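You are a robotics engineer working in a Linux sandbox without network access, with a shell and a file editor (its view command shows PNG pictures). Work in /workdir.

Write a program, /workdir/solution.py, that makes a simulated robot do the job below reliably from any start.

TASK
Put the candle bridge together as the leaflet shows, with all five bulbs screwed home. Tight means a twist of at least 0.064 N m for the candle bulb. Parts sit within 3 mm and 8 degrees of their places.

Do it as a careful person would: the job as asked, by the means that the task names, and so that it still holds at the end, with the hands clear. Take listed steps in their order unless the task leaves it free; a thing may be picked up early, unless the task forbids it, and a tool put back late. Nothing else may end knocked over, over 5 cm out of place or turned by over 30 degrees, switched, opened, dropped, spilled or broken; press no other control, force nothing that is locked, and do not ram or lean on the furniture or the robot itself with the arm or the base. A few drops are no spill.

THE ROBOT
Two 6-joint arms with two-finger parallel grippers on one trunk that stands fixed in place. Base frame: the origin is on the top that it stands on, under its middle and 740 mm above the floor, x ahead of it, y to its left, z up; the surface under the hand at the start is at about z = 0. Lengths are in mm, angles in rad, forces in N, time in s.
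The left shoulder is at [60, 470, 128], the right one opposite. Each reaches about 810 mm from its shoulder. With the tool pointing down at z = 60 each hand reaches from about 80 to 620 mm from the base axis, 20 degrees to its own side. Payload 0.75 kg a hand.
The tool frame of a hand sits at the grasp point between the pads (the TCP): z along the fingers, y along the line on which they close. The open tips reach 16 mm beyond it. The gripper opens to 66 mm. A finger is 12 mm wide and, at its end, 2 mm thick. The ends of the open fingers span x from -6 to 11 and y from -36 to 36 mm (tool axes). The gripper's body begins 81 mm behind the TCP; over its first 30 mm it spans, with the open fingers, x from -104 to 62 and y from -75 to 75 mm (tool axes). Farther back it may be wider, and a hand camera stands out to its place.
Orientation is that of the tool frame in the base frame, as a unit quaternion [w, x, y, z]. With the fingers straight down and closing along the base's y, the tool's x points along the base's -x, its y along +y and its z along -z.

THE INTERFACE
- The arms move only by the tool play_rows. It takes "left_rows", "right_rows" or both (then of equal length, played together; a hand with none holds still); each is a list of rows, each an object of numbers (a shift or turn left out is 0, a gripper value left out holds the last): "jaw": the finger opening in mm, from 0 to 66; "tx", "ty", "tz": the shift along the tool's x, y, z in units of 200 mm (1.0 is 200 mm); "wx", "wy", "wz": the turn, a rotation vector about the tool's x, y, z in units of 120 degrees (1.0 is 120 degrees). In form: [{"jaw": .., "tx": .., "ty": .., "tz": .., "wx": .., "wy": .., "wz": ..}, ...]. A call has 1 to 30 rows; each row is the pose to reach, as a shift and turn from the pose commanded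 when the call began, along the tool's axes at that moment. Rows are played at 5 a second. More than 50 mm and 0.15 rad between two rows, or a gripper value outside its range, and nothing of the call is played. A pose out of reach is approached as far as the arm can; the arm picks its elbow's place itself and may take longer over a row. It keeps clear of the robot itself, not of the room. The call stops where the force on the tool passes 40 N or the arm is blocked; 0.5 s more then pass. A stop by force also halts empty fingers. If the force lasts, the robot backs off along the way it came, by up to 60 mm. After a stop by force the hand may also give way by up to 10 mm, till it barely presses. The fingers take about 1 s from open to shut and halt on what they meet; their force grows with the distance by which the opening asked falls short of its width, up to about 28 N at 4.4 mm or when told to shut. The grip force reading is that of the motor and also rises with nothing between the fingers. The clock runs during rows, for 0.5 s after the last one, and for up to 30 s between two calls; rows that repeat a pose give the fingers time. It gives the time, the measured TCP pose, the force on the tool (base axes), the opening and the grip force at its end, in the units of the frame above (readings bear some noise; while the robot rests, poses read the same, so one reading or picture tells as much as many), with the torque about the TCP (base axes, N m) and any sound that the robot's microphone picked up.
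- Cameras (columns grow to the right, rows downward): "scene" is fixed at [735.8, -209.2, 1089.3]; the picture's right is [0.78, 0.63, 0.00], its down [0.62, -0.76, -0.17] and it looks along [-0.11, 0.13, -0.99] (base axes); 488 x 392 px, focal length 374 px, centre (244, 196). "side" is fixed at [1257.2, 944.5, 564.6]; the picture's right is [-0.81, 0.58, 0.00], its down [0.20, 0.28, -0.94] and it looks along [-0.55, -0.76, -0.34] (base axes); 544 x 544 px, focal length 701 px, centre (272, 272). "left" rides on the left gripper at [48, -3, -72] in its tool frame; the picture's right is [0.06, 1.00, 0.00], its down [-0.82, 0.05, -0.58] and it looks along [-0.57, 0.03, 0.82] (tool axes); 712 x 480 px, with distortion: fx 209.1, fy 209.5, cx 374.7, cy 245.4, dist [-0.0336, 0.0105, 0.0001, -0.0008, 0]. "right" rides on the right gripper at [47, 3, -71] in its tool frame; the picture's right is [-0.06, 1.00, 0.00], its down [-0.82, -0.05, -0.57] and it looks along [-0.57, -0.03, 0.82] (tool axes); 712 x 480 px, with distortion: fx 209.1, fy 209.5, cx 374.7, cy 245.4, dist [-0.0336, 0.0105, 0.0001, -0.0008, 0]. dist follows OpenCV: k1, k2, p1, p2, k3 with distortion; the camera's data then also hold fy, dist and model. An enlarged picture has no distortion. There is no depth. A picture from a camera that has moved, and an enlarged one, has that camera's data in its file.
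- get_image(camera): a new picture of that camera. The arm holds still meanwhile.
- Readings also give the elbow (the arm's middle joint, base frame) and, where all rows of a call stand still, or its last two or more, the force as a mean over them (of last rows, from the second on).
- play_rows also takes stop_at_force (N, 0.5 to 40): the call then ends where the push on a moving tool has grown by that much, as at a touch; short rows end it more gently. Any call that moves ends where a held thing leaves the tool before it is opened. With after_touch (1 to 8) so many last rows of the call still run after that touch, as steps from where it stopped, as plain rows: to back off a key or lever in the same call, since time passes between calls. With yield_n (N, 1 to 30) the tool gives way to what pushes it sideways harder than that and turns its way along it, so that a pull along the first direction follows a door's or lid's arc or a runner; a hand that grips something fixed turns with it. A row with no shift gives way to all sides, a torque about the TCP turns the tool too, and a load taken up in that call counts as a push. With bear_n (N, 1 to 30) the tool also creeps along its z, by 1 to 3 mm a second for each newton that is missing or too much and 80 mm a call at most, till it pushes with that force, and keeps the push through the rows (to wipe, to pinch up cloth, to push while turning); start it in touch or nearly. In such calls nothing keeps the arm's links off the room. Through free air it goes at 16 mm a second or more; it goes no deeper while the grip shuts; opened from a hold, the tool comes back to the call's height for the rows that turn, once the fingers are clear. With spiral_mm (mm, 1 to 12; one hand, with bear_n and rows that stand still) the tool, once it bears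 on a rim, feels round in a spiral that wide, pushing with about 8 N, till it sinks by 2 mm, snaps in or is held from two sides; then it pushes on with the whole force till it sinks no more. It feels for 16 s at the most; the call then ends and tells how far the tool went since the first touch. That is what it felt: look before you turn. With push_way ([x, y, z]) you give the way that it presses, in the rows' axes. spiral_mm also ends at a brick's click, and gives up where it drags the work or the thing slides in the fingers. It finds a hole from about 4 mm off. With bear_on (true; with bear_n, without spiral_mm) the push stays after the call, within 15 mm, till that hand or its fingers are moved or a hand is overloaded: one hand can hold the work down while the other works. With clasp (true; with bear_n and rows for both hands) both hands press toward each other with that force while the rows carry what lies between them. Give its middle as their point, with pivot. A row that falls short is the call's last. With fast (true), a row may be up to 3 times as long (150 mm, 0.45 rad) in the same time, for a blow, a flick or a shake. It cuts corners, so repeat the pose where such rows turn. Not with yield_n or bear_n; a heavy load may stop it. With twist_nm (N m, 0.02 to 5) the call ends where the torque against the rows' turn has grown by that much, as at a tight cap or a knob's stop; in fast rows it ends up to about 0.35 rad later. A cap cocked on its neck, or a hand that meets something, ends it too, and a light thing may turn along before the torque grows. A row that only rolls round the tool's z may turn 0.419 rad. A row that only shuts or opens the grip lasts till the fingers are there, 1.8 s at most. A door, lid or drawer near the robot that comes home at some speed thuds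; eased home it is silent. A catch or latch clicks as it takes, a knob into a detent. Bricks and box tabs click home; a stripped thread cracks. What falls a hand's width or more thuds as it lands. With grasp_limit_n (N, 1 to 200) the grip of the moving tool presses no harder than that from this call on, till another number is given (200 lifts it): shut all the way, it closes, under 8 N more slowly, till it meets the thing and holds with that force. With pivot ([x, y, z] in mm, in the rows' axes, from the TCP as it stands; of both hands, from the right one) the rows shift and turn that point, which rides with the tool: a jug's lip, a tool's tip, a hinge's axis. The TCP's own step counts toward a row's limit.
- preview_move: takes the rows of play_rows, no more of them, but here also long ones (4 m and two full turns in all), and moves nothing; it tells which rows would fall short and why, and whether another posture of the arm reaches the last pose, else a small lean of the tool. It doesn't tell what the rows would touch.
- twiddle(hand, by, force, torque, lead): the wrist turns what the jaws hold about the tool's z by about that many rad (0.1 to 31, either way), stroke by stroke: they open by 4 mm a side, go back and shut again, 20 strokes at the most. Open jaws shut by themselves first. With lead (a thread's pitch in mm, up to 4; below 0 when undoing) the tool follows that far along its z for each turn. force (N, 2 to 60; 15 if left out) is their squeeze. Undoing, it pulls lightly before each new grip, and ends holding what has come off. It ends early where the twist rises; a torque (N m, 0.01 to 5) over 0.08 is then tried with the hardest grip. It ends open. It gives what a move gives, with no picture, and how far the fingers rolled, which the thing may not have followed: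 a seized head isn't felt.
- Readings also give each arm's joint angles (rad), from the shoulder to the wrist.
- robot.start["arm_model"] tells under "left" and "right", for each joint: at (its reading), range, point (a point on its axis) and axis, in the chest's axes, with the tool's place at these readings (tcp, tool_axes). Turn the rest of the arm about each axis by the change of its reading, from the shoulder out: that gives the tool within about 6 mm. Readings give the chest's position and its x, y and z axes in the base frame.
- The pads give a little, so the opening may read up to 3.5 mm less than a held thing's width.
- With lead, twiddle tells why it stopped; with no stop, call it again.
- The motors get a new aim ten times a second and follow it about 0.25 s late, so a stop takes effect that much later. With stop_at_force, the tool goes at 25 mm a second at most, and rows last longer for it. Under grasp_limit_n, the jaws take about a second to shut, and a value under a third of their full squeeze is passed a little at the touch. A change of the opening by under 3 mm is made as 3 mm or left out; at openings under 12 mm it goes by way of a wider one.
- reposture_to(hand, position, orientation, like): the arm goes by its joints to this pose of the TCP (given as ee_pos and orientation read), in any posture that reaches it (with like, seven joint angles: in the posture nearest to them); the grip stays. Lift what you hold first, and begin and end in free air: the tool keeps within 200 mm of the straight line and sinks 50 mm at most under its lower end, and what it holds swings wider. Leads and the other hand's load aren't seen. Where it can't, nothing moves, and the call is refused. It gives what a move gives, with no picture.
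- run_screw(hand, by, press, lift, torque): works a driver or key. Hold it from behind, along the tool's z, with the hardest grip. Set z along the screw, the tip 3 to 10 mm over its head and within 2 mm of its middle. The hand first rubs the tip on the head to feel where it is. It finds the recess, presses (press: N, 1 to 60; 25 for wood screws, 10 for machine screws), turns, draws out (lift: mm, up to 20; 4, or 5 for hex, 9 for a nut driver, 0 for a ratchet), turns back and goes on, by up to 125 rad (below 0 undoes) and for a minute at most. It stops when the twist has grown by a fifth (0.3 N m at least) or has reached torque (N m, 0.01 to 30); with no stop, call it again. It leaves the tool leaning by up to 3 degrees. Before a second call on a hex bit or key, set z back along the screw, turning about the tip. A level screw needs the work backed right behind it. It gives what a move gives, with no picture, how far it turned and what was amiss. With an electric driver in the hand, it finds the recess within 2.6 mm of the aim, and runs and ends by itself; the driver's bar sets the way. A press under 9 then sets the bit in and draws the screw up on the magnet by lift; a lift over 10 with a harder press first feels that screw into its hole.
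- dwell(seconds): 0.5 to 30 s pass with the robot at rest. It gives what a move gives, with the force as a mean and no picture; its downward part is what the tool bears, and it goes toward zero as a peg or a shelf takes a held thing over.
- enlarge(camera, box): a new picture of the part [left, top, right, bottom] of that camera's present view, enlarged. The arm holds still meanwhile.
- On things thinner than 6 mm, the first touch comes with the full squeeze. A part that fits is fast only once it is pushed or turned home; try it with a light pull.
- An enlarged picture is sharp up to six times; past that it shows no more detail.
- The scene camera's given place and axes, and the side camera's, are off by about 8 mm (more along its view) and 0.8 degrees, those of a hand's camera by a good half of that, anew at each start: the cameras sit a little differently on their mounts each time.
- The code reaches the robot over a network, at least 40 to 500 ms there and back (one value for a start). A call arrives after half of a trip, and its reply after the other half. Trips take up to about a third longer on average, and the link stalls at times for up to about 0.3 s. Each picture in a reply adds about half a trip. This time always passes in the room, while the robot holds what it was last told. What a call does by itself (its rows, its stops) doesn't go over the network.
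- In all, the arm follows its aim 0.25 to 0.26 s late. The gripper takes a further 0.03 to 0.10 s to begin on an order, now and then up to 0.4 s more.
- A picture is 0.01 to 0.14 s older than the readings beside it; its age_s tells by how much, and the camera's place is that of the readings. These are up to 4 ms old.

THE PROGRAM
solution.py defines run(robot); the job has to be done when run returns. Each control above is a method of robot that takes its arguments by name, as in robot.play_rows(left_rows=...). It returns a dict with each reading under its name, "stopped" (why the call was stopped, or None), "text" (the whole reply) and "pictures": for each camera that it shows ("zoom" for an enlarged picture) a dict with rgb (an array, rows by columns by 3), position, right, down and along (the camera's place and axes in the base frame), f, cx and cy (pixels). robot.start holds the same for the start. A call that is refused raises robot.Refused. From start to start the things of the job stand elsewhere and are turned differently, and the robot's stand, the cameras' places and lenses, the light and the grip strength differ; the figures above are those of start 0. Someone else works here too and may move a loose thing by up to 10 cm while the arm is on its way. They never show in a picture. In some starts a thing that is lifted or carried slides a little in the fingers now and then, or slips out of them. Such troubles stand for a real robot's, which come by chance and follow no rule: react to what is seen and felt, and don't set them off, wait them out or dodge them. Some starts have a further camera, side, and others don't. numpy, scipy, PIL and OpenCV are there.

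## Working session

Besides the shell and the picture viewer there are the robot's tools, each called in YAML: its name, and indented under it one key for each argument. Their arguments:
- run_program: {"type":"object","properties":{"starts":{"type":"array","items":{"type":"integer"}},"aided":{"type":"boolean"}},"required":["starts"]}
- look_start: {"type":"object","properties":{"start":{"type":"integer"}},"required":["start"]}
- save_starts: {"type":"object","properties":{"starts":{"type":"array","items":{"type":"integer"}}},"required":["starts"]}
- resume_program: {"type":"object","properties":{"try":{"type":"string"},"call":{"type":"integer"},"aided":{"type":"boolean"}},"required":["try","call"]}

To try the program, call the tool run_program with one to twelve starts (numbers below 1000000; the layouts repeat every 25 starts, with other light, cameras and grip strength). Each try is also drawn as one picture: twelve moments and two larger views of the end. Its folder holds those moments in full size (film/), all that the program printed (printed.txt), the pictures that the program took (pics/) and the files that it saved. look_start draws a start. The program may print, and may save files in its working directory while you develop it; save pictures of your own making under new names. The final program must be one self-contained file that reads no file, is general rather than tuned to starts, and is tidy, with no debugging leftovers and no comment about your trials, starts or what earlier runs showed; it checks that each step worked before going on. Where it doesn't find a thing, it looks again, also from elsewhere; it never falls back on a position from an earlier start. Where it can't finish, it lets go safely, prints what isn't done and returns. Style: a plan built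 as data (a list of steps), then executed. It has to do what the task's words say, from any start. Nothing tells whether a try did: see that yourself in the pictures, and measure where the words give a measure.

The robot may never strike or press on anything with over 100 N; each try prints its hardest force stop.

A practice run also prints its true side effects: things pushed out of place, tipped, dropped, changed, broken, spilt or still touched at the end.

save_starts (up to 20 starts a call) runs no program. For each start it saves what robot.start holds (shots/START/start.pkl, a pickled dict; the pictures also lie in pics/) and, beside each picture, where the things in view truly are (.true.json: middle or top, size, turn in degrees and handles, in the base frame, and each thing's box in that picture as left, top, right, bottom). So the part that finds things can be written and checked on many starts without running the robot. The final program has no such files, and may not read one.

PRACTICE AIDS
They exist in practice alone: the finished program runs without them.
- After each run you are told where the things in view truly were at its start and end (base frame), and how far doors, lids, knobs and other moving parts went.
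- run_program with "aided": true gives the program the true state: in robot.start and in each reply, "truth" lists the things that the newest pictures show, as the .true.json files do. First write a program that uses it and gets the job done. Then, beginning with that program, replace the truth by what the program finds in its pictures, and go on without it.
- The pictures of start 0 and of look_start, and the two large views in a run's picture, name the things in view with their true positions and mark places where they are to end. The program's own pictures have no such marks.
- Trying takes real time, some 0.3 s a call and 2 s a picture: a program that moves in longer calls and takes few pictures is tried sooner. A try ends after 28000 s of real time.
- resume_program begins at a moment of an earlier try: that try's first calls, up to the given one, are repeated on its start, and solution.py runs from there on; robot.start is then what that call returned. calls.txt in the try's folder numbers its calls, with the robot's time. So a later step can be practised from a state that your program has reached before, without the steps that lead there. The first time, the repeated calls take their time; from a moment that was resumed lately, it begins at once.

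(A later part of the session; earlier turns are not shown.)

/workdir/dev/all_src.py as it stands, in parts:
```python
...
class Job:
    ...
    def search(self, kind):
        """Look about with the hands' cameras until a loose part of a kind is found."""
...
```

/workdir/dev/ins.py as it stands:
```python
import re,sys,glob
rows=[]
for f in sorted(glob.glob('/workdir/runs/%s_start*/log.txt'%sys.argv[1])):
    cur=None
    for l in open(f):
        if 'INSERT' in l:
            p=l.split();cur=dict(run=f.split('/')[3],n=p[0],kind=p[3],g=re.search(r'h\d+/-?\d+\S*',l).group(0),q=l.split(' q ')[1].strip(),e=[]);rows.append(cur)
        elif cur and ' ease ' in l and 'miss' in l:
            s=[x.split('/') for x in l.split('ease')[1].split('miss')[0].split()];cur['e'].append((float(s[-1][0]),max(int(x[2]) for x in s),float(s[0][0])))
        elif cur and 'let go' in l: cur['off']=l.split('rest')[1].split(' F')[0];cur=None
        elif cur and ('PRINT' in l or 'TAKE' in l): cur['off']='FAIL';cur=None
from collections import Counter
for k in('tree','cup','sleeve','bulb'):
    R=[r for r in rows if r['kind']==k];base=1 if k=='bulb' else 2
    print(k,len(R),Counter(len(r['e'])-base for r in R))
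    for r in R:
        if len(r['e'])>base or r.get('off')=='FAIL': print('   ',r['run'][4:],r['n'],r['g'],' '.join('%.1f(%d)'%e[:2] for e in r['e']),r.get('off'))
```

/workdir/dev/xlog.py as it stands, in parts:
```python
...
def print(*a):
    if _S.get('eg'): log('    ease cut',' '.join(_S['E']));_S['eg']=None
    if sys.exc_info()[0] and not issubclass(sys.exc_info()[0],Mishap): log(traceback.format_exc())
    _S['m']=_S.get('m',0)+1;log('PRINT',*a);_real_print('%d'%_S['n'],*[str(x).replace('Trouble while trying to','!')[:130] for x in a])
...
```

```bash
cd /workdir; cat src/e_scene.py; sed -n 1,140p src/f_parts.py
```

```text
# ---------------------------------------------------------------- finding the bridge, the boards and the leaflet

FLAT = spread_of((1, 1, 0), (0, 0, 0.01))


def scene_mosaic(robot, T, zoom=4):
    """The scene camera's view, with enlarged tiles wherever it shows the workplace."""
    picture = robot.get_image(camera='scene')['pictures']['scene']
    view, tile = view_of(picture, T), np.array(picture['rgb'].shape[1::-1])
    uv = view.project(np.mgrid[180:760:25, -620:620:25, 0:61:60].reshape(3, -1).T)
    pixels = cv2.resize(picture['rgb'], None, fx=zoom, fy=zoom, interpolation=cv2.INTER_CUBIC)
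    for corner in np.unique((uv[view.contains(uv, 0)] * zoom // tile).astype(int), axis=0) * tile:
        (left, top), (right, bottom) = corner, corner + tile
        box = [int(x // zoom) for x in (left, top, right, bottom)]
        pixels[top:bottom, left:right] = robot.enlarge(camera='scene', box=box)['pictures']['zoom']['rgb']
    return View(pixels, view.f * zoom, (view.middle + 0.5) * zoom - 0.5, view.T, grey_balance(view))


def find_face(view, likeness, face, around, reach):
    """The level pose, within a reach about a point, at which a flat face best covers what the likeness map marks."""
    corner, sides = face[0], face[1:] - face[0]
    sizes = np.linalg.norm(sides, axis=1)
    t = np.linspace(0.06, 0.94, 8)

    def ring(inset):
        low, high = inset / sizes, 1 - inset / sizes
        shares = [(a, b) for a in (low[0], high[0]) for b in t] + [(a, b) for b in (low[1], high[1]) for a in t]
        return corner + np.array(shares) @ sides

    def scores(guesses, inset, blurred):
        X = np.vstack([ring(inset), ring(-inset)]) @ np.swapaxes(rot_z(guesses[:, 2]), 1, 2)
        uv = view.project(X + guesses[:, None] * (1, 1, 0)).astype(np.float32)
        seen = cv2.remap(blurred, uv, None, cv2.INTER_LINEAR, borderValue=0.5)
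        return seen[:, :32].mean(1) - 0.7 * seen[:, 32:].mean(1)

    steps = np.array([16, 16, 6 * DEG])
    ranges = [np.arange(-r, r + 1e-6, s) for r, s in zip((*reach, 30 * DEG), steps)]
    guesses = np.array(list(itertools.product(*ranges)))
    guesses[:, :2] += around
    for inset in (16, 10, 6, 6):
        blurred = cv2.GaussianBlur(likeness, (0, 0), inset * view.f / view.eye[2] / 2)
        best = guesses[np.argmax(scores(guesses, inset, blurred))]
        steps = steps / 2
        guesses = best + steps * np.array(list(itertools.product(range(-2, 3), repeat=3)))
    return pose(rot_z(best[2]), (best[0], best[1], 0))


def top_face(solid):
    """A corner and its two neighbours on the broad upper face of a block."""
    block, T = solid
    k = int(np.argmin(block.half))
    corners = block.corners[block.corners[:, k] == block.high[k]]
    return apply(T, corners[:3])


def fit_fixture(view, name, T, spread, screens=(), search=True):
    solids = placed(FIXTURES[name], T)
    crop = view.around(apply(solids[0][1], solids[0][0].centre), solids[0][0].radius + 40, 1.5 if search else 0.7)
    fit = fit_edges(crop, solids, T[:3, 3].copy(), spread, screens, search, coarse=1)
    return fit.moved(T), fit


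def level_pose(T):
    return pose(rot_z(np.arctan2(T[1, 0], T[0, 0])), T[:3, 3] * (1, 1, 0))


def find_fixtures(view, level_camera):
    """Poses of the bridge, the boards and the leaflet; the camera's height and tilt can be put right by the bridge."""
    small = view.shrunk(4)
    r, g, b = np.moveaxis(small.blurred(0.8) + 6, -1, 0)
    red = ramp(g / r, 0.6, 0.45) * ramp(b / g, 0.6, 0.75)
    warm = ramp(r / b, 1.03, 1.07) * ramp(r, 50, 80)
    T = find_face(small, red, top_face(BRIDGE[0]), (470, 0), (180, 260))
    fits = [fit_fixture(view, 'bridge', T @ pose(rot_z(a)), spread_of((10, 6, 10), 0.02)) for a in (0, np.pi)]
    T = max(fits, key=lambda pair: pair[1].found)[0]
    T, fit = fit_fixture(view, 'bridge', T, spread_of(5, 0.01), search=False)
    if fit.found < 0.4:
        return None
    if level_camera:
        view.T = small.T = level_pose(T) @ inverse(T) @ view.T
    else:
        T = fit_fixture(view, 'bridge', level_pose(T), FLAT * 3)[0]
    found = {'bridge': level_pose(T)}
    face = top_face(FIXTURES['stand'][0])
    boards = [find_face(small, warm * (1 - red), face, T[:2, 3] + (40, side * 340), (150, 130)) for side in (-1, 1)]
    warmth = [np.median(cv2.remap(r / b, small.project(apply(B, STAND_HOLES['tree']) + (0, 25, 0))[None]
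                                  .astype(np.float32), None, cv2.INTER_LINEAR)) for B in boards]
    for name, B in zip(('rack', 'stand'), boards if warmth[0] > warmth[1] else boards[::-1]):
        fits = [fit_fixture(view, name, B @ pose(rot_z(a)), FLAT * 5) for a in (0, np.pi)]
        found[name] = fit_fixture(view, name, max(fits, key=lambda pair: pair[1].found)[0], FLAT * 2, search=False)[0]
    L = find_face(small, warm, top_face(FIXTURES['leaflet'][0]), T[:2, 3] - (190, 0), (120, 200))
    found['leaflet'] = fit_fixture(view, 'leaflet', L, FLAT * 5)[0]
    found['edge'] = pose(p=(table_edge(small, T[0, 3] + 90), 0, 0))
    return found


def table_edge(view, start):
    """How far ahead the table top ends, going out from a place on it."""
    X = np.moveaxis(np.mgrid[start:900:2, -150:151:10, 0:1][..., 0], 0, -1)
    light = cv2.remap(view.blurred(0.6).mean(-1), view.project(X).astype(np.float32), None, cv2.INTER_LINEAR)
    light = np.median(light, 1)
    return X[np.argmax(np.r_[light[:-1] < 0.78 * np.median(light[:30]), True]), 0, 0]


# ---------------------------------------------------------------- finding the loose parts

# Colours are binned by log(red / green), log(blue / green) and log(green).
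COLOUR_LOW, COLOUR_STEP = np.float32([-1.4, -2.2, 2.4]), np.float32([0.04, 0.05, 0.16])
COLOUR_BINS = (64, 52, 21)
# Each paint's shades from dark to light in those terms, and how far it strays from them.
SHADES = {
    WHITE: ([(0.22, -0.36, 4.3), (0.1, -0.2, 5.0), (0.04, -0.1, 5.35), (0, -0.02, 5.55)], (0.05, 0.07, 0.2)),
    BRASS: ([(0.8, -1.0, 3.3), (0.48, -1.45, 4.3), (0.27, -1.15, 4.95), (0.12, -0.75, 5.4), (0, -0.2, 5.55)],
            (0.11, 0.25, 0.2)),
    GREEN: ([(-0.5, -0.75, 3.3), (-0.9, -0.87, 4.0), (-0.65, -0.6, 4.8)], (0.25, 0.16, 0.3)),
    GLASS: ([(0.22, -0.75, 4.5), (0.13, -0.63, 5.13), (0.02, -0.35, 5.5)], (0.06, 0.1, 0.2)),
    DARK: ([(0.1, -0.35, 2.8), (0.15, -0.4, 3.6), (0.1, -0.3, 4.5)], (0.15, 0.18, 0.3)),
    WOOD: ([(0.25, -0.55, 4.3), (0.12, -0.35, 5.3)], (0.12, 0.16, 0.3)),
}
SEED_PAINTS = {'tree': GREEN, 'cup': BRASS, 'sleeve': WHITE, 'bulb': GLASS}
TABLE, RACK, STAND, BASE, BRASSWORK = range(5)


def colour_bins(rgb):
    r, g, b = np.moveaxis(np.log(rgb + 6), -1, 0)
    cells = ((np.stack([r - g, b - g, g], -1) - COLOUR_LOW) / COLOUR_STEP).astype(np.int16)
    return np.ravel_multi_index(np.moveaxis(cells, -1, 0), COLOUR_BINS, mode='clip')


def paint_density(shades, stray):
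    cells = (np.indices(COLOUR_BINS).reshape(3, -1).T + 0.5) * COLOUR_STEP + COLOUR_LOW
    line = np.vstack([np.linspace(a, b, 5) for a, b in zip(shades, shades[1:])])
    density = sum(np.exp(-0.5 * (((cells - shade) / stray) ** 2).sum(1)) for shade in line)
    return (density / density.sum()).astype(np.float32)


DENSITIES = {paint: paint_density(*shades) for paint, shades in SHADES.items()}


class Terrain:
    """The height and the kind of the surface over each millimetre of the table, with the fixtures alone."""

    LOW, SIZE = np.array([0.0, -800.0]), (900, 1600)

    def __init__(self, fixtures):
        self.heights, self.labels = np.zeros(self.SIZE, np.int16), np.zeros(self.SIZE, np.uint8)
        for name, label in (('rack', RACK), ('stand', STAND), ('bridge', BASE)):
            for shape, T in placed(FIXTURES[name], fixtures[name]):
                if isinstance(shape, Block) or shape is POST:
                    corners = apply(T, shape.corners)
                    rim = cv2.convexHull(np.int32((corners[:, :2] - self.LOW)[:, ::-1] * 16 - 8))
                    cv2.fillConvexPoly(self.heights, rim, round(corners[:, 2].max()), shift=4)
                    cv2.fillConvexPoly(self.labels, rim, BRASSWORK if shape is POST else label, shift=4)
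        self.least, self.most = cv2.erode(self.heights, np.ones((7, 7))), cv2.dilate(self.heights, np.ones((5, 5)))

    def cells(self, X):
        i = np.clip(X[..., 0] - self.LOW[0], 0, self.SIZE[0] - 1).astype(np.int32)
        return i * self.SIZE[1] + np.clip(X[..., 1] - self.LOW[1], 0, self.SIZE[1] - 1).astype(np.int32)

    def cast(self, eye, rays):
        """Where falling rays first meet the surface, and its kind there."""
        slope = rays / np.minimum(rays[..., 2:], -0.05)
        z = np.zeros(rays.shape[:-1], np.float32)
        for level in np.r_[2:24:2, 24:160:4]:
            z[self.heights.take(self.cells(eye + slope * (level - eye[2]))) >= level] = level
        X = eye + slope * (z[..., None] - eye[2])
        return X, self.labels.take(self.cells(X))


class Stencil:
    """Points on a shape's outline and on its face as seen from each angle to its axis, from its middle."""

    STEP, EDGES, SPOTS = 7.5 * DEG, 48, 40

    def __init__(self, shape, crispness):
        skin = shape.skin(1.5)
        points, paints, weights = [], [], []
        for angle in np.arange(25) * self.STEP:
            towards = np.array([np.sin(angle), 0, np.cos(angle)])
            eye = shape.centre + 500 * towards
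            edge = shape.outline(eye, 1.0)
            lengths = np.linalg.norm(np.cross(unit(edge[:, 3:6]), towards), axis=1)
            in_sight = ~shape.hides(eye, skin[:, :3] + 0.4 * skin[:, 3:6])
            areas = np.maximum(skin[:, 3:6] @ towards, 0) * in_sight * 1.5 ** 2
            edge, face = (rows[np.searchsorted(np.cumsum(w), (np.arange(n) + 0.5) / n * w.sum())]
                          for rows, w, n in ((edge, lengths, self.EDGES), (skin, areas, self.SPOTS)))
            points.append(np.vstack([edge[:, :3], face[:, :3], edge[:, :3] + unit(edge[:, 3:6])]) - shape.centre)
            paints.append(face[:, 6].astype(int))
            weights.append(np.r_[np.full(self.EDGES, lengths.sum() / self.EDGES / 8 * crispness),
                                 np.full(self.SPOTS, areas.sum() / self.SPOTS / 40 / crispness)])
        self.points, self.paints, self.weights = np.float32(points), np.array(paints), np.float32(weights)
        outer = shape.skin(4.0)
        outer = outer[(outer[:, :2] * outer[:, 3:5]).sum(1) > 0]
        self.hull = np.float32(np.vstack([shape.corners, outer[:, :3]]) - shape.centre)

    def resting_height(self, terrain, heights, centres, axes):
        """The height of the middle when the shape is let down onto the terrain without turning."""
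        X = self.hull @ np.swapaxes(axis_pose(centres, axes, -UP)[:, :3, :3], 1, 2).astype(np.float32)
        return (heights.take(terrain.cells(X + np.float32(centres[:, None]))) - X[..., 2]).max(1)


STENCILS = {kind: Stencil(shape, 0.65 if kind == 'tree' else 1) for kind, shape in SHAPES.items()}


class Part:
    """A part: T is its pose, with z along its axis; spot is the place on the bridge that it is in, if any."""

    def __init__(self, kind, T, score=0.0):
        self.kind, self.shape, self.T, self.score = kind, SHAPES[kind], T, score
        self.share, self.spot, self.failures, self.doubts = 0.6, None, 0, 0
        self.exact = self.seated = self.checked = self.tight = False

    @property
    def centre(self):
        return apply(self.T, self.shape.centre)

    @property
    def axis(self):
        return self.T[:3, 2]

    @property
    def solid(self):
        return self.shape, self.T

    def leeway(self):
        """The twists about its middle, as columns, by which it may be off; in a wide socket it can lean."""
        if self.seated:
            return spread_of((0.8, 0.8, 1.2), 0.025)
        if not self.spot:
            return spread_of((1.5, 1.5, 1.2), 0.04) if self.exact else spread_of((2.5, 2.5, 2.0), 0.09)
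        spread = spread_of(1.2, 0.12)
        spread[:3] += np.cross(spread[3:].T, self.axis * (self.shape.centre[2] - 6)).T
        return spread

    def lift_onto(self, terrain, eye):
        """One picture tells depth poorly: a part that seems slightly sunk is drawn towards the eye until it rests."""
        centre, axis = self.centre, self.axis
        if self.kind in ('cup', 'sleeve') and abs(axis[2]) > np.cos(6 * DEG):
            axis = UP * np.sign(axis[2])
        sunk = STENCILS[self.kind].resting_height(terrain, terrain.least, centre[None], axis[None])[0] - centre[2]
        if 0 < sunk < 5:
            centre = centre + (eye - centre) * sunk / (eye[2] - centre[2])
```

```bash
cd /workdir/dev; W=220 ./L 036_start315 335 400 | grep -v "check_seats"; echo; W=220 ./L 036_start312 585 625 | grep -v "check_seats"; python3 ins.py 036
```

```text
 335 501 ease 6.6/0.2/1/12 6.7/0.7/0/10 5.8/0.8/1/10 2.0/0.5/1/10 1.7/0.6/1/10 -3.0/0.6/1/12 -2.7/0.7/0/11 miss [ 0.2 -0.7 -2.7] F [7.0, 9.7, 0.4]
 336 501 check_grip cup True n161/0.72 n165/0.72 [-0.1 -0.1 0.1] 0.3
 342 507 ease 21.9/1.4/0/1 20.1/0.4/1/1 13.6/0.6/1/1 8.1/1.0/2/0 0.2/1.1/1/1 0.0/0.8/3/0 miss [ 0.8 -0. 0. ] F [0.7, 0.4, 3.0]
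 342 507 let go, foot off rest [ 0.8 0.5 26.7] F [0.7, 0.4, 3.0]
 342 507 before opening Tq [-0.16, 0.03, 0.0] F [0.7, 0.4, 3.0]
 343 508 grip 50 50.2 Tq [-0.09, 0.06, -0.04] F [1.0, 2.4, 1.7]
 345 510 bridge n839 f0.77 l0.67 [-0. 0.2 -0.2] [-0.1 -0. 0. ]
 345 510 seats True []
 345 510 TAKE right cup [ 526.2 -299.4 17.8] tilt0 h9/24 jaw50 > bridge[-20 0] 2.2 cpu44
 347 516 update [('cup', [525, -299, 17], 0, 0.44)]
 347 516 pinpoint cup n123 f0.71 l0.57 [ 0.9 0.3 -0.8] 0.8 [ 526.6 -299. 17. ] tilt0
 349 518 pinpoint cup n295 f0.80 l0.72 [-0.2 0.3 0.4] 0.3 [ 526.4 -298.8 17.5] tilt0
 356 526 ease 17.3/0.8/2/0 11.8/1.4/1/1 5.9/0.3/0/0 2.5/0.4/1/2 -0.1/0.3/1/0 -0.1/0.1/1/2 miss [-0. -0.1 -0.1] F [2.4, -0.9, 1.1]
 357 528 grip 0 33.9 Tq [0.02, 0.05, 0.04] F [1.6, -0.1, 0.8]
 359 529 check_grip cup True n251/0.75 n251/0.75 [-0.2 0.1 -0.5] 0.3
 359 529 INSERT cup bridge[-20 0] h9/24 jaw50 q [0.9 0.5 1.1 0.1 1.1 0. ]
 360 533 REPLY stopped in row 7 (right hand): the held thing left the tool; the commanded pose is now the measured one []
 360 533 PRINT Trouble while trying to put a cup in place 3: the right arm was stopped: stopped in row 7 (right hand): the held thing left the tool; the commanded pose is now the measured one
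 361 534 grip 0 0.0 Tq [0.06, -0.05, -0.04] F [-1.7, -0.2, -0.3]
 361 534 before opening Tq [0.06, -0.05, -0.04] F [-1.7, -0.2, -0.3]
 362 535 grip 10 9.9 Tq [0.02, 0.0, -0.01] F [-2.7, -1.5, -0.3]
 376 540 aboard 6
 376 540 SURVEY {'bridge': ([452.0, 4.0], -1.1), 'rack': ([527.0, -334.0], 0.1), 'stand': ([525.0, 329.0], 0.2), 'leaflet': ([315.0, 75.0], -8.3), 'edge': ([741.0, 0.0], 0.0)} [0, 3, 5, 5]
 376 540 TAKE right cup [ 427. -300.8 17.8] tilt0 h9/24 jaw50 > bridge[-20 0] 2.3 cpu51
 378 550 update [('cup', [426, -301, 17], 0, 0.46)]
 378 550 pinpoint cup n118 f0.72 l0.60 [ 0.3 0.3 -0.5] 1.6 [ 426.5 -301.3 17.3] tilt1
 380 552 pinpoint cup n294 f0.81 l0.72 [ 0. 0. -0.] 0.4 [ 426.5 -301.3 17.3] tilt0
 387 560 ease 16.6/0.5/2/1 11.5/0.6/2/0 6.9/0.7/2/0 1.5/0.7/2/1 -0.1/0.7/3/0 -0.2/0.5/0/1 miss [ 0.4 -0.1 -0.2] F [0.2, -1.3, -0.2]
 388 561 grip 0 34.8 Tq [0.02, -0.04, 0.0] F [-0.4, -0.4, 0.1]
 390 563 check_grip cup True n267/0.80 n267/0.80 [-0.5 0.2 -0.3] 0.3
 390 563 INSERT cup bridge[-20 0] h9/24 jaw50 q [0.9 0.5 1.1 0.1 1.1 0. ]
 392 568 check_grip cup True n199/0.73 n199/0.73 [-0.1 -0.1 0. ] 0.1
 392 568 bridge n651 f0.76 l0.61 [-0.2 0.6 1. ] [-0.2 -0. -0. ]
 394 570 check_grip cup True n197/0.68 n197/0.68 n195/0.68 n196/0.69 n196/0.66 n200/0.41 n54/0.35 n176/0.38 [ 0.1 0. -0.1] 0.0
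 394 570 bridge n693 f0.78 l0.66 [-0.3 0.4 0.4] [-0.1 -0. 0. ]

 588 905 ease 7.0/1.4/0/2 3.6/0.9/1/2 2.0/0.6/3/0 -0.7/0.8/1/0 -0.5/1.0/1/1 miss [-0.9 0.4 -0.5] F [-1.9, 0.2, 1.7]
 588 905 let go, foot off rest [-1. 0.4 1.4] F [-1.9, 0.2, 1.7]
 588 905 before opening Tq [0.09, -0.08, 0.1] F [-1.9, 0.2, 1.7]
 589 906 grip 50 50.1 Tq [0.1, -0.05, 0.09] F [-4.5, -0.6, 1.3]
 590 908 TAKE right cup [ 460. -560. 5.1] tilt0 h9/0 jaw50 > bridge[ -20 -165] 2.2 cpu65
 592 914 update [('cup', [459, -560, 5], 0, 0.71)]
 592 914 pinpoint cup n110 f0.56 l0.36 [ 1.2 0. -6.5] 8.0 [ 460.8 -560.6 -0.7] tilt7
 592 914 follow_part failed
 594 920 update [('cup', [459, -560, 5], 0, 0.74)]
 594 920 pinpoint cup n104 f0.75 l0.64 [-0.1 0.2 -0.5] 1.0 [ 459.4 -559.9 5.3] tilt0
 594 920 PRINT Trouble while trying to put a cup in place 1: no cup can be taken
 594 920 TAKE right cup [ 459.4 -559.9 5.3] tilt0 h9/0 jaw50 > bridge[ -20 -165] 2.2 cpu68
 596 925 pinpoint cup n120 f0.58 l0.39 [ 0.9 -0.6 -2.1] 3.9 [ 460.3 -560.6 3.1] tilt3
 598 927 pinpoint cup n290 f0.66 l0.57 [-0.5 -0.3 1.1] 0.4 [ 459.4 -560.7 6.2] tilt0
 605 936 ease 16.2/0.6/2/0 11.8/0.6/2/1 6.6/0.4/2/0 2.2/0.5/0/0 -0.7/0.7/1/0 -1.2/1.4/1/0 miss [-1.3 0.5 -1.2] F [0.4, 0.4, 1.4]
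 606 938 grip 0 35.2 Tq [-0.02, 0.13, -0.05] F [2.0, -0.4, 1.5]
 608 940 check_grip cup True n306/0.75 n307/0.75 [-0.1 -0.6 -0.2] 0.5
 608 940 INSERT cup bridge[ -20 -165] h8/0 jaw50 q [ 0.7 0.5 1.2 -0. 1.4 -0. ]
 610 945 check_grip cup True n219/0.77 n219/0.77 [-0.1 -0. 0.1] 0.7
 610 945 bridge n410 f0.80 l0.70 [-0.6 -0.3 -0.1] [0.2 0.1 0. ]
 612 948 check_grip cup True n221/0.80 n221/0.80 [0. 0. 0.] 0.3
 612 948 bridge n350 f0.81 l0.49 [-1. 0. -0.5] [ 0. -0.4 -0. ]
 622 960 ease 10.1/1.0/1/3 9.4/0.6/1/2 6.9/0.1/2/2 5.8/0.4/0/1 4.9/0.7/2/1 3.4/0.6/1/0 1.1/0.7/2/1 -0.5/0.5/1/2 -0.7/0.3/1/3 miss [ 0.2 -0.1 -0.7] F [2.7, 2.3, 1.5]
 623 960 check_grip cup True n202/0.83 n202/0.83 [-0.1 -0. 0.1] 0.4
tree 80 Counter({0: 59, 1: 14, 5: 3, 4: 2, 2: 2})
    start303 169 h19/44 4.0(7) -1.7(1) -0.5(3)  [-0.4 -1.8  0.9]
    start312 141 h25/45 6.4(7) 0.1(2) 1.9(11)  [-0.4  0.9  0.6]
    start312 314 h19/34 5.1(8) -2.5(4) -0.8(5)  [-0.2  1.7  0.8]
    start314 97 h21/46 5.1(7) 5.4(7) 4.3(7) 3.4(11) 6.3(7) 1.3(2) 0.4(4)  [-0.5 -1.1  0.8]
    start314 250 h19/55 3.6(6) -3.9(5) 1.1(5)  [-0.7 -0.4 -0.6]
    start314 302 h20/34 5.6(7) 5.7(10) 5.7(9) 7.0(9) -1.7(2) 0.4(7)  [-0.1 -1.1  1. ]
    start315 97 h21/45 2.2(1) -0.3(2) -0.3(2)  [ 0.9 -1.3 -0.1]
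    start316 105 h19/45 5.0(7) -1.1(2) 1.2(4)  [ 0.6 -2.3  2.1]
    start316 244 h24/45 4.5(8) 1.0(2) 2.2(7)  [ 0.1 -1.4  1.3]
    start317 232 h24/35 4.8(9) -2.6(3) 0.5(6)  [-0.1 -0.7  1.3]
    start318 149 h20/46 4.6(5) -1.2(4) 0.5(4)  [0.3 3.1 0.6]
    start318 321 h21/36 4.2(8) 5.5(8) 5.1(7) 4.8(7) 4.8(10) -0.7(2) 0.8(8)  [-0.2  1.8  0.7]
    start320 99 h21/46 4.6(5) 5.5(6) 0.4(3) 0.6(6)  [-0.2 -1.4  0.3]
    start320 167 h21/45 4.6(6) -3.3(3) 1.5(6)  [ 1.1 -0.2  0.9]
    start320 260 h21/45 3.2(7) 3.3(7) 4.6(7) 6.2(6) 5.8(6) 0.2(2) 0.6(5)  [-0.7 -2.4  0.6]
    start320 1467 h23/44 5.8(6) 6.0(5) 5.9(6) 4.5(5) 0.3(2) -0.5(3)  [-1.  -2.   3.4]
    start321 103 h20/45 3.2(9) -3.0(1) -0.8(3)  [0.4 1.1 0. ]
    start323 100 h20/44 4.7(7) -3.8(6) -0.3(6)  [-0.6  0.3  0.2]
    start323 186 h19/45 4.9(9) 4.7(6) 0.6(2) 0.3(1)  [-0.7  0.4  1.5]
    start323 328 h23/-88 0.3(2) 0.2(1) 0.1(3)  [-0.7  1.2  0. ]
    start323 369 h24/45 4.6(7) -1.1(6) 1.9(10)  [-0.   0.2  1.1]
cup 61 Counter({0: 60, -2: 1})
    start315 359 h9/24  FAIL
sleeve 60 Counter({0: 60})
bulb 72 Counter({0: 62, 1: 6, 3: 3, -1: 1})
    start312 1238 h19/55 5.7(6) 5.6(6) 5.8(6) 1.3(6)  [ 1.2  0.9 -0. ]
    start312 1399 h16/56 4.8(6) 0.3(5)  [ 1.3  1.  -0.5]
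    start313 1270 h16/89 4.1(7) 4.9(6) 4.0(6) -2.1(2)  [15.6  2.4 -3.2]
    start317 909 h23/45 7.3(6) 1.0(5)  [-0.4  0.5  0. ]
    start317 1290 h17/-66 0.4(2) -0.3(2)  [2.8 0.  0. ]
    start318 860 h17/11 4.1(5) 0.2(2)  [-1.1  0.5  0.4]
    start319 1189 h17/-79 3.0(7) 3.4(8) 3.2(5) -0.4(9)  [ 0.7 -2.2  0.4]
    start321 989 h23/45  FAIL
    start321 1004 h23/44 5.7(5) 1.2(9)  [0.8 2.5 0.6]
    start323 1046 h22/55 4.4(7) 1.0(7)  [ 0.4  0.5 -0.1]
```

```bash
cd /workdir/dev; W=250 ./L 036_start313 1250 1400 | grep -v "check_seats\|settle\|before op\|grip 32\|grip 0 " | head -70; cat ../runs/036_start313/printed.txt
```

```text
1250 2200 turned 0.25 of 2.90 True off [-0.8 -0.5 1.4]
1253 2203 bridge n302 f0.86 l0.69 [0.2 0.3 0.1] [-0.1 0.1 0.2]
1253 2203 bulb_depth bulb n93 f0.81 l0.73 [-0.4 -0.2 -0. ] 0.7
1253 2203 depth 10.10 [436.3 92.7 132.8]
1255 2206 bridge n253 f0.81 l0.72 [ 0. -0.1 0.3] [0.2 0. 0.2]
1255 2206 seats True []
1255 2206 TAKE left bulb [587.9 169.9 9.2] tilt90 h17/90r11 jaw25 > bridge[-20 165] 7.0 cpu121
1258 2215 update [('bulb', [587, 170, 9], 90, 0.7)]
1258 2215 pinpoint bulb n70 f0.69 l0.48 [ 1.2 -1.3 -2.4] 3.1 [588.3 169.4 6.8] tilt87
1260 2218 pinpoint bulb n142 f0.81 l0.67 [-0.1 0.3 -0.1] 2.2 [587.2 170.4 9.6] tilt89
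1267 2228 ease 13.4/1.4/0/3 12.4/1.1/1/4 7.0/1.2/0/3 3.8/2.3/1/1 -1.9/2.3/3/7 -2.0/2.5/5/4 miss [-2.1 0.5 -2.4] F [2.6, -2.2, 6.1]
1270 2231 check_grip bulb True n111/0.73 n111/0.73 [ 0.5 -1.3 -0.5] 0.4
1270 2231 INSERT bulb bridge[-20 165] h16/89 jaw32 q [-0.3 0.9 1.2 -1.4 1.9 2.1]
1272 2237 check_grip bulb True n64/0.69 n66/0.70 n66/0.67 n83/0.50 n69/0.48 n65/0.52 n44/0.54 n49/0.55 [-0.5 -1.5 0.1] 2.5
1272 2237 bridge n226 f0.74 l0.54 [0.2 1. 0.7] [ 0.1 -0.1 -0.1]
1274 2240 check_grip bulb True n78/0.68 n79/0.68 n78/0.68 n99/0.54 n74/0.50 n83/0.54 n53/0.42 n63/0.54 [ 0.4 1. -0.3] 1.4
1274 2240 bridge n130 f0.69 l0.29 [-1.1 -2.3 0.7] [0.1 0.3 0.3]
1284 2253 ease 11.1/0.5/2/0 9.6/0.5/2/0 7.7/0.9/2/0 5.7/1.0/1/1 4.1/0.9/2/1 4.1/1.0/5/3 4.0/1.1/6/4 3.9/1.2/7/2 4.1/1.2/0/2 miss [-0.3 -1.1 4.1] F [2.5, -0.7, 0.8]
1285 2253 check_grip bulb True n70/0.62 n70/0.58 n67/0.56 n63/0.62 n69/0.45 n64/0.62 n43/0.44 n52/0.69 [ 0.3 0.8 -0.3] 0.3
1289 2259 check_grip bulb True n78/0.69 n76/0.68 n80/0.69 n84/0.60 n77/0.62 n84/0.61 n64/0.45 n85/0.57 [-0.5 -0.7 0.4] 0.2
1289 2259 bridge n157 f0.63 l0.34 [1.7 2.7 0.1] [-0. -0.5 -0.4]
1300 2273 ease 14.2/0.9/1/6 12.2/0.8/2/6 11.4/1.2/1/4 9.3/0.9/2/5 8.1/1.3/2/3 5.2/1.2/1/5 4.9/1.2/2/2 4.9/1.2/3/4 4.8/1.0/6/3 4.9/1.0/0/3 miss [0.9 0.4 4.9] F [-2.8, 1.1, -0.1]
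1301 2273 check_grip bulb True n72/0.64 n77/0.64 n77/0.65 n61/0.61 n72/0.44 n70/0.71 n37/0.58 n60/0.69 [-0.2 -0.7 0.3] 0.2
1305 2278 check_grip bulb True n76/0.68 n76/0.68 n79/0.65 n97/0.59 n78/0.59 n96/0.56 n46/0.54 n84/0.56 [ 0.4 1. -0.3] 0.8
1305 2278 bridge n196 f0.66 l0.31 [-1.2 -2.5 0.7] [0.1 0.3 0.3]
1316 2293 ease 12.2/0.3/1/3 11.8/0.4/2/2 9.0/0.7/2/2 7.3/0.5/1/3 6.2/0.6/1/2 4.1/0.6/2/1 4.0/0.7/4/2 4.0/0.8/5/2 3.9/0.9/6/5 4.0/0.9/1/4 miss [-0.1 -0.9 4. ] F [4.5, -1.2, 1.8]
1317 2293 check_grip bulb True n68/0.63 n69/0.61 n67/0.60 n68/0.59 n72/0.35 n49/0.71 n45/0.44 n54/0.64 [ 0.3 0.3 -0.3] 0.4
1321 2298 check_grip bulb True n78/0.69 n79/0.66 n79/0.67 n82/0.61 n73/0.42 n100/0.55 n59/0.43 n69/0.58 [-0.4 -0.6 0.4] 0.1
1321 2298 bridge n169 f0.59 l0.29 [0.7 1.6 0.3] [-0. -0.2 -0.1]
1321 2298 bridge n211 f0.68 l0.16 [13.9 0.5 -0.5] [-0.4 -0. -6.3]
1332 2313 ease 13.9/1.0/1/0 13.1/0.7/1/0 9.4/1.0/1/5 7.0/1.0/2/8 6.2/1.0/1/2 4.6/1.1/1/3 3.9/1.2/2/1 2.5/1.1/1/0 -1.6/1.1/2/5 -2.1/1.0/0/1 miss [ 0.3 0.9 -2.1] F [-1.2, 0.8, 0.3]
1333 2313 check_grip bulb True n77/0.68 n76/0.66 n80/0.66 n64/0.62 n70/0.43 n71/0.61 n63/0.43 n83/0.57 [ 0.1 0.1 -0.1] 0.1
1333 2313 let go, foot off rest [15.6 2.4 -3.2] F [-1.2, 0.8, 0.3]
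1336 2317 bridge n101 f0.66 l0.53 [-0. 0.2 0.4] [0. 0.1 0. ]
1336 2317 seats False [('bulb', 165, 1)]
1336 2317 SCREW bridge[-20 165]
1336 2317 INSPECT bulb
1338 2325 bridge n438 f0.76 l0.64 [ 0.3 -0.2 0.8] [0.1 0.5 0.2]
1338 2325 seats False [('bulb', 165, 2)]
1340 2331 bridge n286 f0.80 l0.64 [ 0.5 0.6 -0.1] [-0.4 0.2 -0.1]
1340 2331 seats False [('bulb', 165, 3)]
1343 2340 bridge n273 f0.74 l0.67 [-0.6 -0.5 -1.2] [ 0.2 -0. 0.1]
1343 2340 seats False [('bulb', 165, 3)]
1345 2344 bridge n458 f0.79 l0.69 [-0.9 -0.6 -0.1] [ 0.2 -0.7 0.1]
1345 2344 seats False [('bulb', 165, 3)]
1360 2354 aboard 18
1360 2354 SURVEY {'bridge': ([457.0, 11.0], 0.6), 'rack': ([521.0, -327.0], -1.4), 'stand': ([509.0, 343.0], 0.2), 'leaflet': ([280.0, 60.0], -0.9), 'edge': ([727.0, 0.0], 0.0)} [0, 0, 0, 1]
1360 2354 TAKE left bulb [662.6 229.5 9.2] tilt90 h17/55 jaw32 > bridge[-20 165] 3.1 cpu135
1362 2369 update [('bulb', [662, 229, 9], 90, 0.79)]
1362 2369 pinpoint bulb n62 f0.80 l0.63 [-0.6 0.5 1.4] 3.3 [662.1 229.9 10.6] tilt87
1364 2371 pinpoint bulb n129 f0.76 l0.50 [ 0.2 -0.4 -0.1] 2.2 [662.3 229.5 10.5] tilt89
1370 2379 ease 6.3/0.9/1/2 1.0/0.9/2/1 0.5/0.9/1/3 -1.5/0.5/2/3 -1.5/0.5/0/2 miss [ 0.6 0.2 -1.4] F [2.7, -0.5, 0.9]
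1373 2383 check_grip bulb True n110/0.45 n114/0.79 [-0.9 2. -1. ] 0.4
1373 2383 INSERT bulb bridge[-20 165] h15/55 jaw32 q [-0.3 0.7 1.1 -0.9 1.7 2. ]
1376 2393 check_grip bulb True n52/0.71 n52/0.72 [ 0.3 -0. 0. ] 0.7
1376 2393 bridge n505 f0.75 l0.61 [-0. -0.3 0.3] [0.1 0.1 0.1]
1378 2396 check_grip bulb True n76/0.74 n75/0.75 [-0.5 -0.6 -0.3] 1.3
1378 2396 bridge n547 f0.80 l0.58 [-0.5 -0.9 -0.1] [ 0. -0.1 0.1]
1395 2417 ease 10.6/0.6/1/1 9.4/0.8/2/0 7.4/0.4/2/2 5.1/0.8/3/1 3.3/0.9/0/1 1.7/1.4/3/0 0.6/1.4/3/0 0.6/1.3/3/2 0.6/1.3/5/3 0.6/1.3/6/6 0.6/1.2/6/3 0.6/1.1/5/6 0.6/1.1/7/6 0.6/1.0/7/6 0.6/1.0/8/10 0.6/0.9/0/8 miss [0.2 0.9 0.6] F [-8.4, 2.7, 0.4]
1396 2417 check_grip bulb True n69/0.72 n66/0.71 [0.5 0.2 0.1] 0.5
1396 2417 let go, foot off rest [ 0.2 -0.2 -0.4] F [-8.4, 2.7, 0.4]
1399 2421 bridge n480 f0.76 l0.44 [-0.4 0.6 0.4] [ 0.1 -0.1 0.1]
1399 2421 seats True []
1399 2421 SCREW bridge[-20 165]
1399 2421 stroke left h18/0 from -232 arc 332
520 SEARCH cup
1466 END cpu145 seated [4, 5, 5, 5] checked 19 tight 5
```

```bash
cd /workdir/dev; cat ins.py; cat > ins2.py <<'EOF'
import glob,re,sys,collections
S=collections.defaultdict(list);big=[]
for f in sorted(glob.glob('../runs/03[3-6]_*/log.txt')+[g for a in sys.argv[1:] for g in glob.glob('../runs/%s_*/log.txt'%a)]):
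    cur=None
    for l in open(f):
        m=re.search(r'INSERT (\w+) bridge\[(.*?)\] h(\d+)/(-?\d+)',l)
        if m: cur=dict(kind=m[1],lean=int(m[4]),n=0,socket=m[1]=='tree' and '-20' in m[2],call=l.split()[0],f=f[8:20])
        elif cur and ' ease ' in l and re.search(r'miss',l): cur['n']+=1
        elif cur and ('let go' in l or 'PRINT' in l or 'SETDOWN' in l):
            if not cur['socket']: S[cur['kind'],min((-90,-65,-50,-24,0,24,35,45,55,65,78,90,110),key=lambda x:abs(x-cur['lean']))].append(cur['n']-(1 if cur['kind']=='bulb' else 2) if 'let go' in l else 9)
            if 'let go' in l:
                v=[float(x) for x in re.search(r'rest \[(.*?)\]',l)[1].split()]
                if max(abs(v[0]),abs(v[1]))>3.5: big.append((cur['f'],cur['call'],cur['kind'],cur['lean'],v))
            cur=None
for k in sorted(S): print(k,len(S[k]),sorted(x for x in S[k] if x))
for b in big: print(b)
EOF
python3 ins2.py
```

```text
import re,sys,glob
rows=[]
for f in sorted(glob.glob('/workdir/runs/%s_start*/log.txt'%sys.argv[1])):
    cur=None
    for l in open(f):
        if 'INSERT' in l:
            p=l.split();cur=dict(run=f.split('/')[3],n=p[0],kind=p[3],g=re.search(r'h\d+/-?\d+\S*',l).group(0),q=l.split(' q ')[1].strip(),e=[]);rows.append(cur)
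        elif cur and ' ease ' in l and 'miss' in l:
            s=[x.split('/') for x in l.split('ease')[1].split('miss')[0].split()];cur['e'].append((float(s[-1][0]),max(int(x[2]) for x in s),float(s[0][0])))
        elif cur and 'let go' in l: cur['off']=l.split('rest')[1].split(' F')[0];cur=None
        elif cur and ('PRINT' in l or 'TAKE' in l): cur['off']='FAIL';cur=None
from collections import Counter
for k in('tree','cup','sleeve','bulb'):
    R=[r for r in rows if r['kind']==k];base=1 if k=='bulb' else 2
    print(k,len(R),Counter(len(r['e'])-base for r in R))
    for r in R:
        if len(r['e'])>base or r.get('off')=='FAIL': print('   ',r['run'][4:],r['n'],r['g'],' '.join('%.1f(%d)'%e[:2] for e in r['e']),r.get('off'))
('bulb', -90) 9 [3]
('bulb', -65) 3 [1]
('bulb', 0) 22 [1]
('bulb', 24) 26 []
('bulb', 35) 37 [1]
('bulb', 45) 30 [1, 1, 9]
('bulb', 55) 28 [1, 1, 1, 1, 3]
('bulb', 65) 5 []
('bulb', 78) 1 []
('bulb', 90) 3 [1, 3]
('cup', -50) 1 []
('cup', 0) 61 []
('cup', 24) 34 [9]
('cup', 35) 16 []
('cup', 45) 29 []
('sleeve', -90) 2 []
('sleeve', -65) 4 []
('sleeve', 0) 29 []
('sleeve', 24) 24 []
('sleeve', 35) 24 []
('sleeve', 45) 30 []
('sleeve', 55) 21 []
('sleeve', 65) 7 [9]
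('tree', -50) 1 []
('tree', 0) 14 [1]
('tree', 24) 15 [1, 1, 2, 2, 2, 2]
('tree', 35) 25 [1, 1, 1, 1, 1, 2, 4, 5]
('tree', 45) 86 [1, 1, 1, 1, 1, 1, 1, 1, 1, 1, 1, 1, 1, 1, 1, 1, 1, 1, 1, 1, 1, 1, 1, 1, 1, 2, 2, 2, 2, 2, 2, 2, 2, 2, 2, 3, 4, 5, 5]
('tree', 55) 18 [1, 1, 1, 2, 2, 2, 4, 4, 9, 9]
('tree', 65) 6 [1, 2, 4, 9]
('033_start116', '587', 'sleeve', 55, [-1.3, -3.8, 28.3])
('033_start220', '816', 'bulb', 56, [0.4, -3.6, 1.6])
('034_start206', '406', 'tree', 63, [1.8, 5.0, -0.7])
('034_start210', '281', 'tree', 56, [1.1, 4.8, 1.5])
('036_start313', '1270', 'bulb', 89, [15.6, 2.4, -3.2])
('036_start314', '706', 'sleeve', 65, [-0.9, 4.9, 44.8])
('036_start318', '1390', 'bulb', -79, [5.2, 4.5, -0.4])
```

```bash
cd /workdir; cat dev/ed.py; grep -n "^def \|^class " src/a_geom.py; sed -n '/^def axis_pose/,/^def /p;/^def directions/,/^def /p;/^def shifted/,/^def /p;/^def clearance/,/^def /p' src/a_geom.py; cat dev/g2.py | head -30
```

```text
def sub(path, old, new, count=1):
    s=open(path).read()
    assert old in s, (path, old)
    open(path,'w').write(s.replace(old,new,count))
def between(path,a,b,new):
    s=open(path).read();i=s.index(a);j=s.index(b,i) if b else len(s)
    open(path,'w').write(s[:i]+new+s[j:])
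25:def unit(v):
30:def dist(a, b=0.0):
34:def angle_between(a, b):
38:def turn(vector):
42:def turn_vector(R):
46:def rot_about(k, angle):
55:def rot_y(angle):
59:def rot_z(angle):
63:def pose(R=np.eye(3), p=(0, 0, 0)):
69:def inverse(T):
74:def apply(T, X):
78:def shifted(T, by):
82:def nudged(T, twist, about=None):
89:def twist_between(A, B):
94:def axis_pose(p, axis, towards=(1.0, 0.0, 1.3)):
101:def turn_onto(a, b):
111:class Block:
154:class Lathe:
246:class Bore:
268:class Hull:
287:def placed(solids, T):
292:def clearance(solids, X):
299:def hidden(solids, eye, X):
def shifted(T, by):
    return pose(T[..., :3, :3], T[..., :3, 3] + by)


def nudged(T, twist, about=None):
def axis_pose(p, axis, towards=(1.0, 0.0, 1.3)):
    """Poses at p whose z is the axis and whose x points towards a direction as nearly as it can."""
    z = unit(axis)
    y = unit(np.cross(z, towards) + 1e-9 * np.cross(z, (0.3, 0.9, 0.2)))
    return pose(np.stack([np.cross(y, z), y, z], -1), p)


def turn_onto(a, b):
def clearance(solids, X):
    gap = np.full(X.shape[:-1], np.inf)
    for shape, T in solids:
        gap = np.minimum(gap, shape.clearance(apply(inverse(T), X)))
    return gap


def hidden(solids, eye, X):
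from lib import *
import re,glob
class Replay:
    def __init__(s,P,n): s.P,s.n=P,n
    def get_image(s,camera): s.n+=1;return {'pictures':{'scene':loadpic(s.P[s.n-1])}}
    def enlarge(s,camera,box): s.n+=1;return {'pictures':{'zoom':loadpic(s.P[s.n-1])}}
if __name__=='__main__':
  ims=[]
  for d in sorted(glob.glob('../runs/%s_start*'%sys.argv[1])):
    run=d.split('/')[-1];P=picmap(run);ns=[int(l.split()[0]) for l in open(d+'/calls.txt') if 'get_image' in l];T=None
    for n in ns:
        view=scene_mosaic(Replay(P,n),T);fx=find_fixtures(view,T is None);T=view.T;w=World(fx)
        ev=Evidence(view.around(fx['bridge'][:3,3],260,0.8),w.terrain,w.solids('bridge','rack','stand'),w.screens())
        o=[]
        for k in SEATS:
            for s in SEATS[k]:
                p=ev.best_near(Part(k,s.pose(w,9.7 if k=='bulb' else s.at_rest)));sc,most=ev.rate(p);o.append('%5.2f'%(sc/(most+3)))
            o.append('|')
        print(run[4:],n,' '.join(o),flush=True)
```

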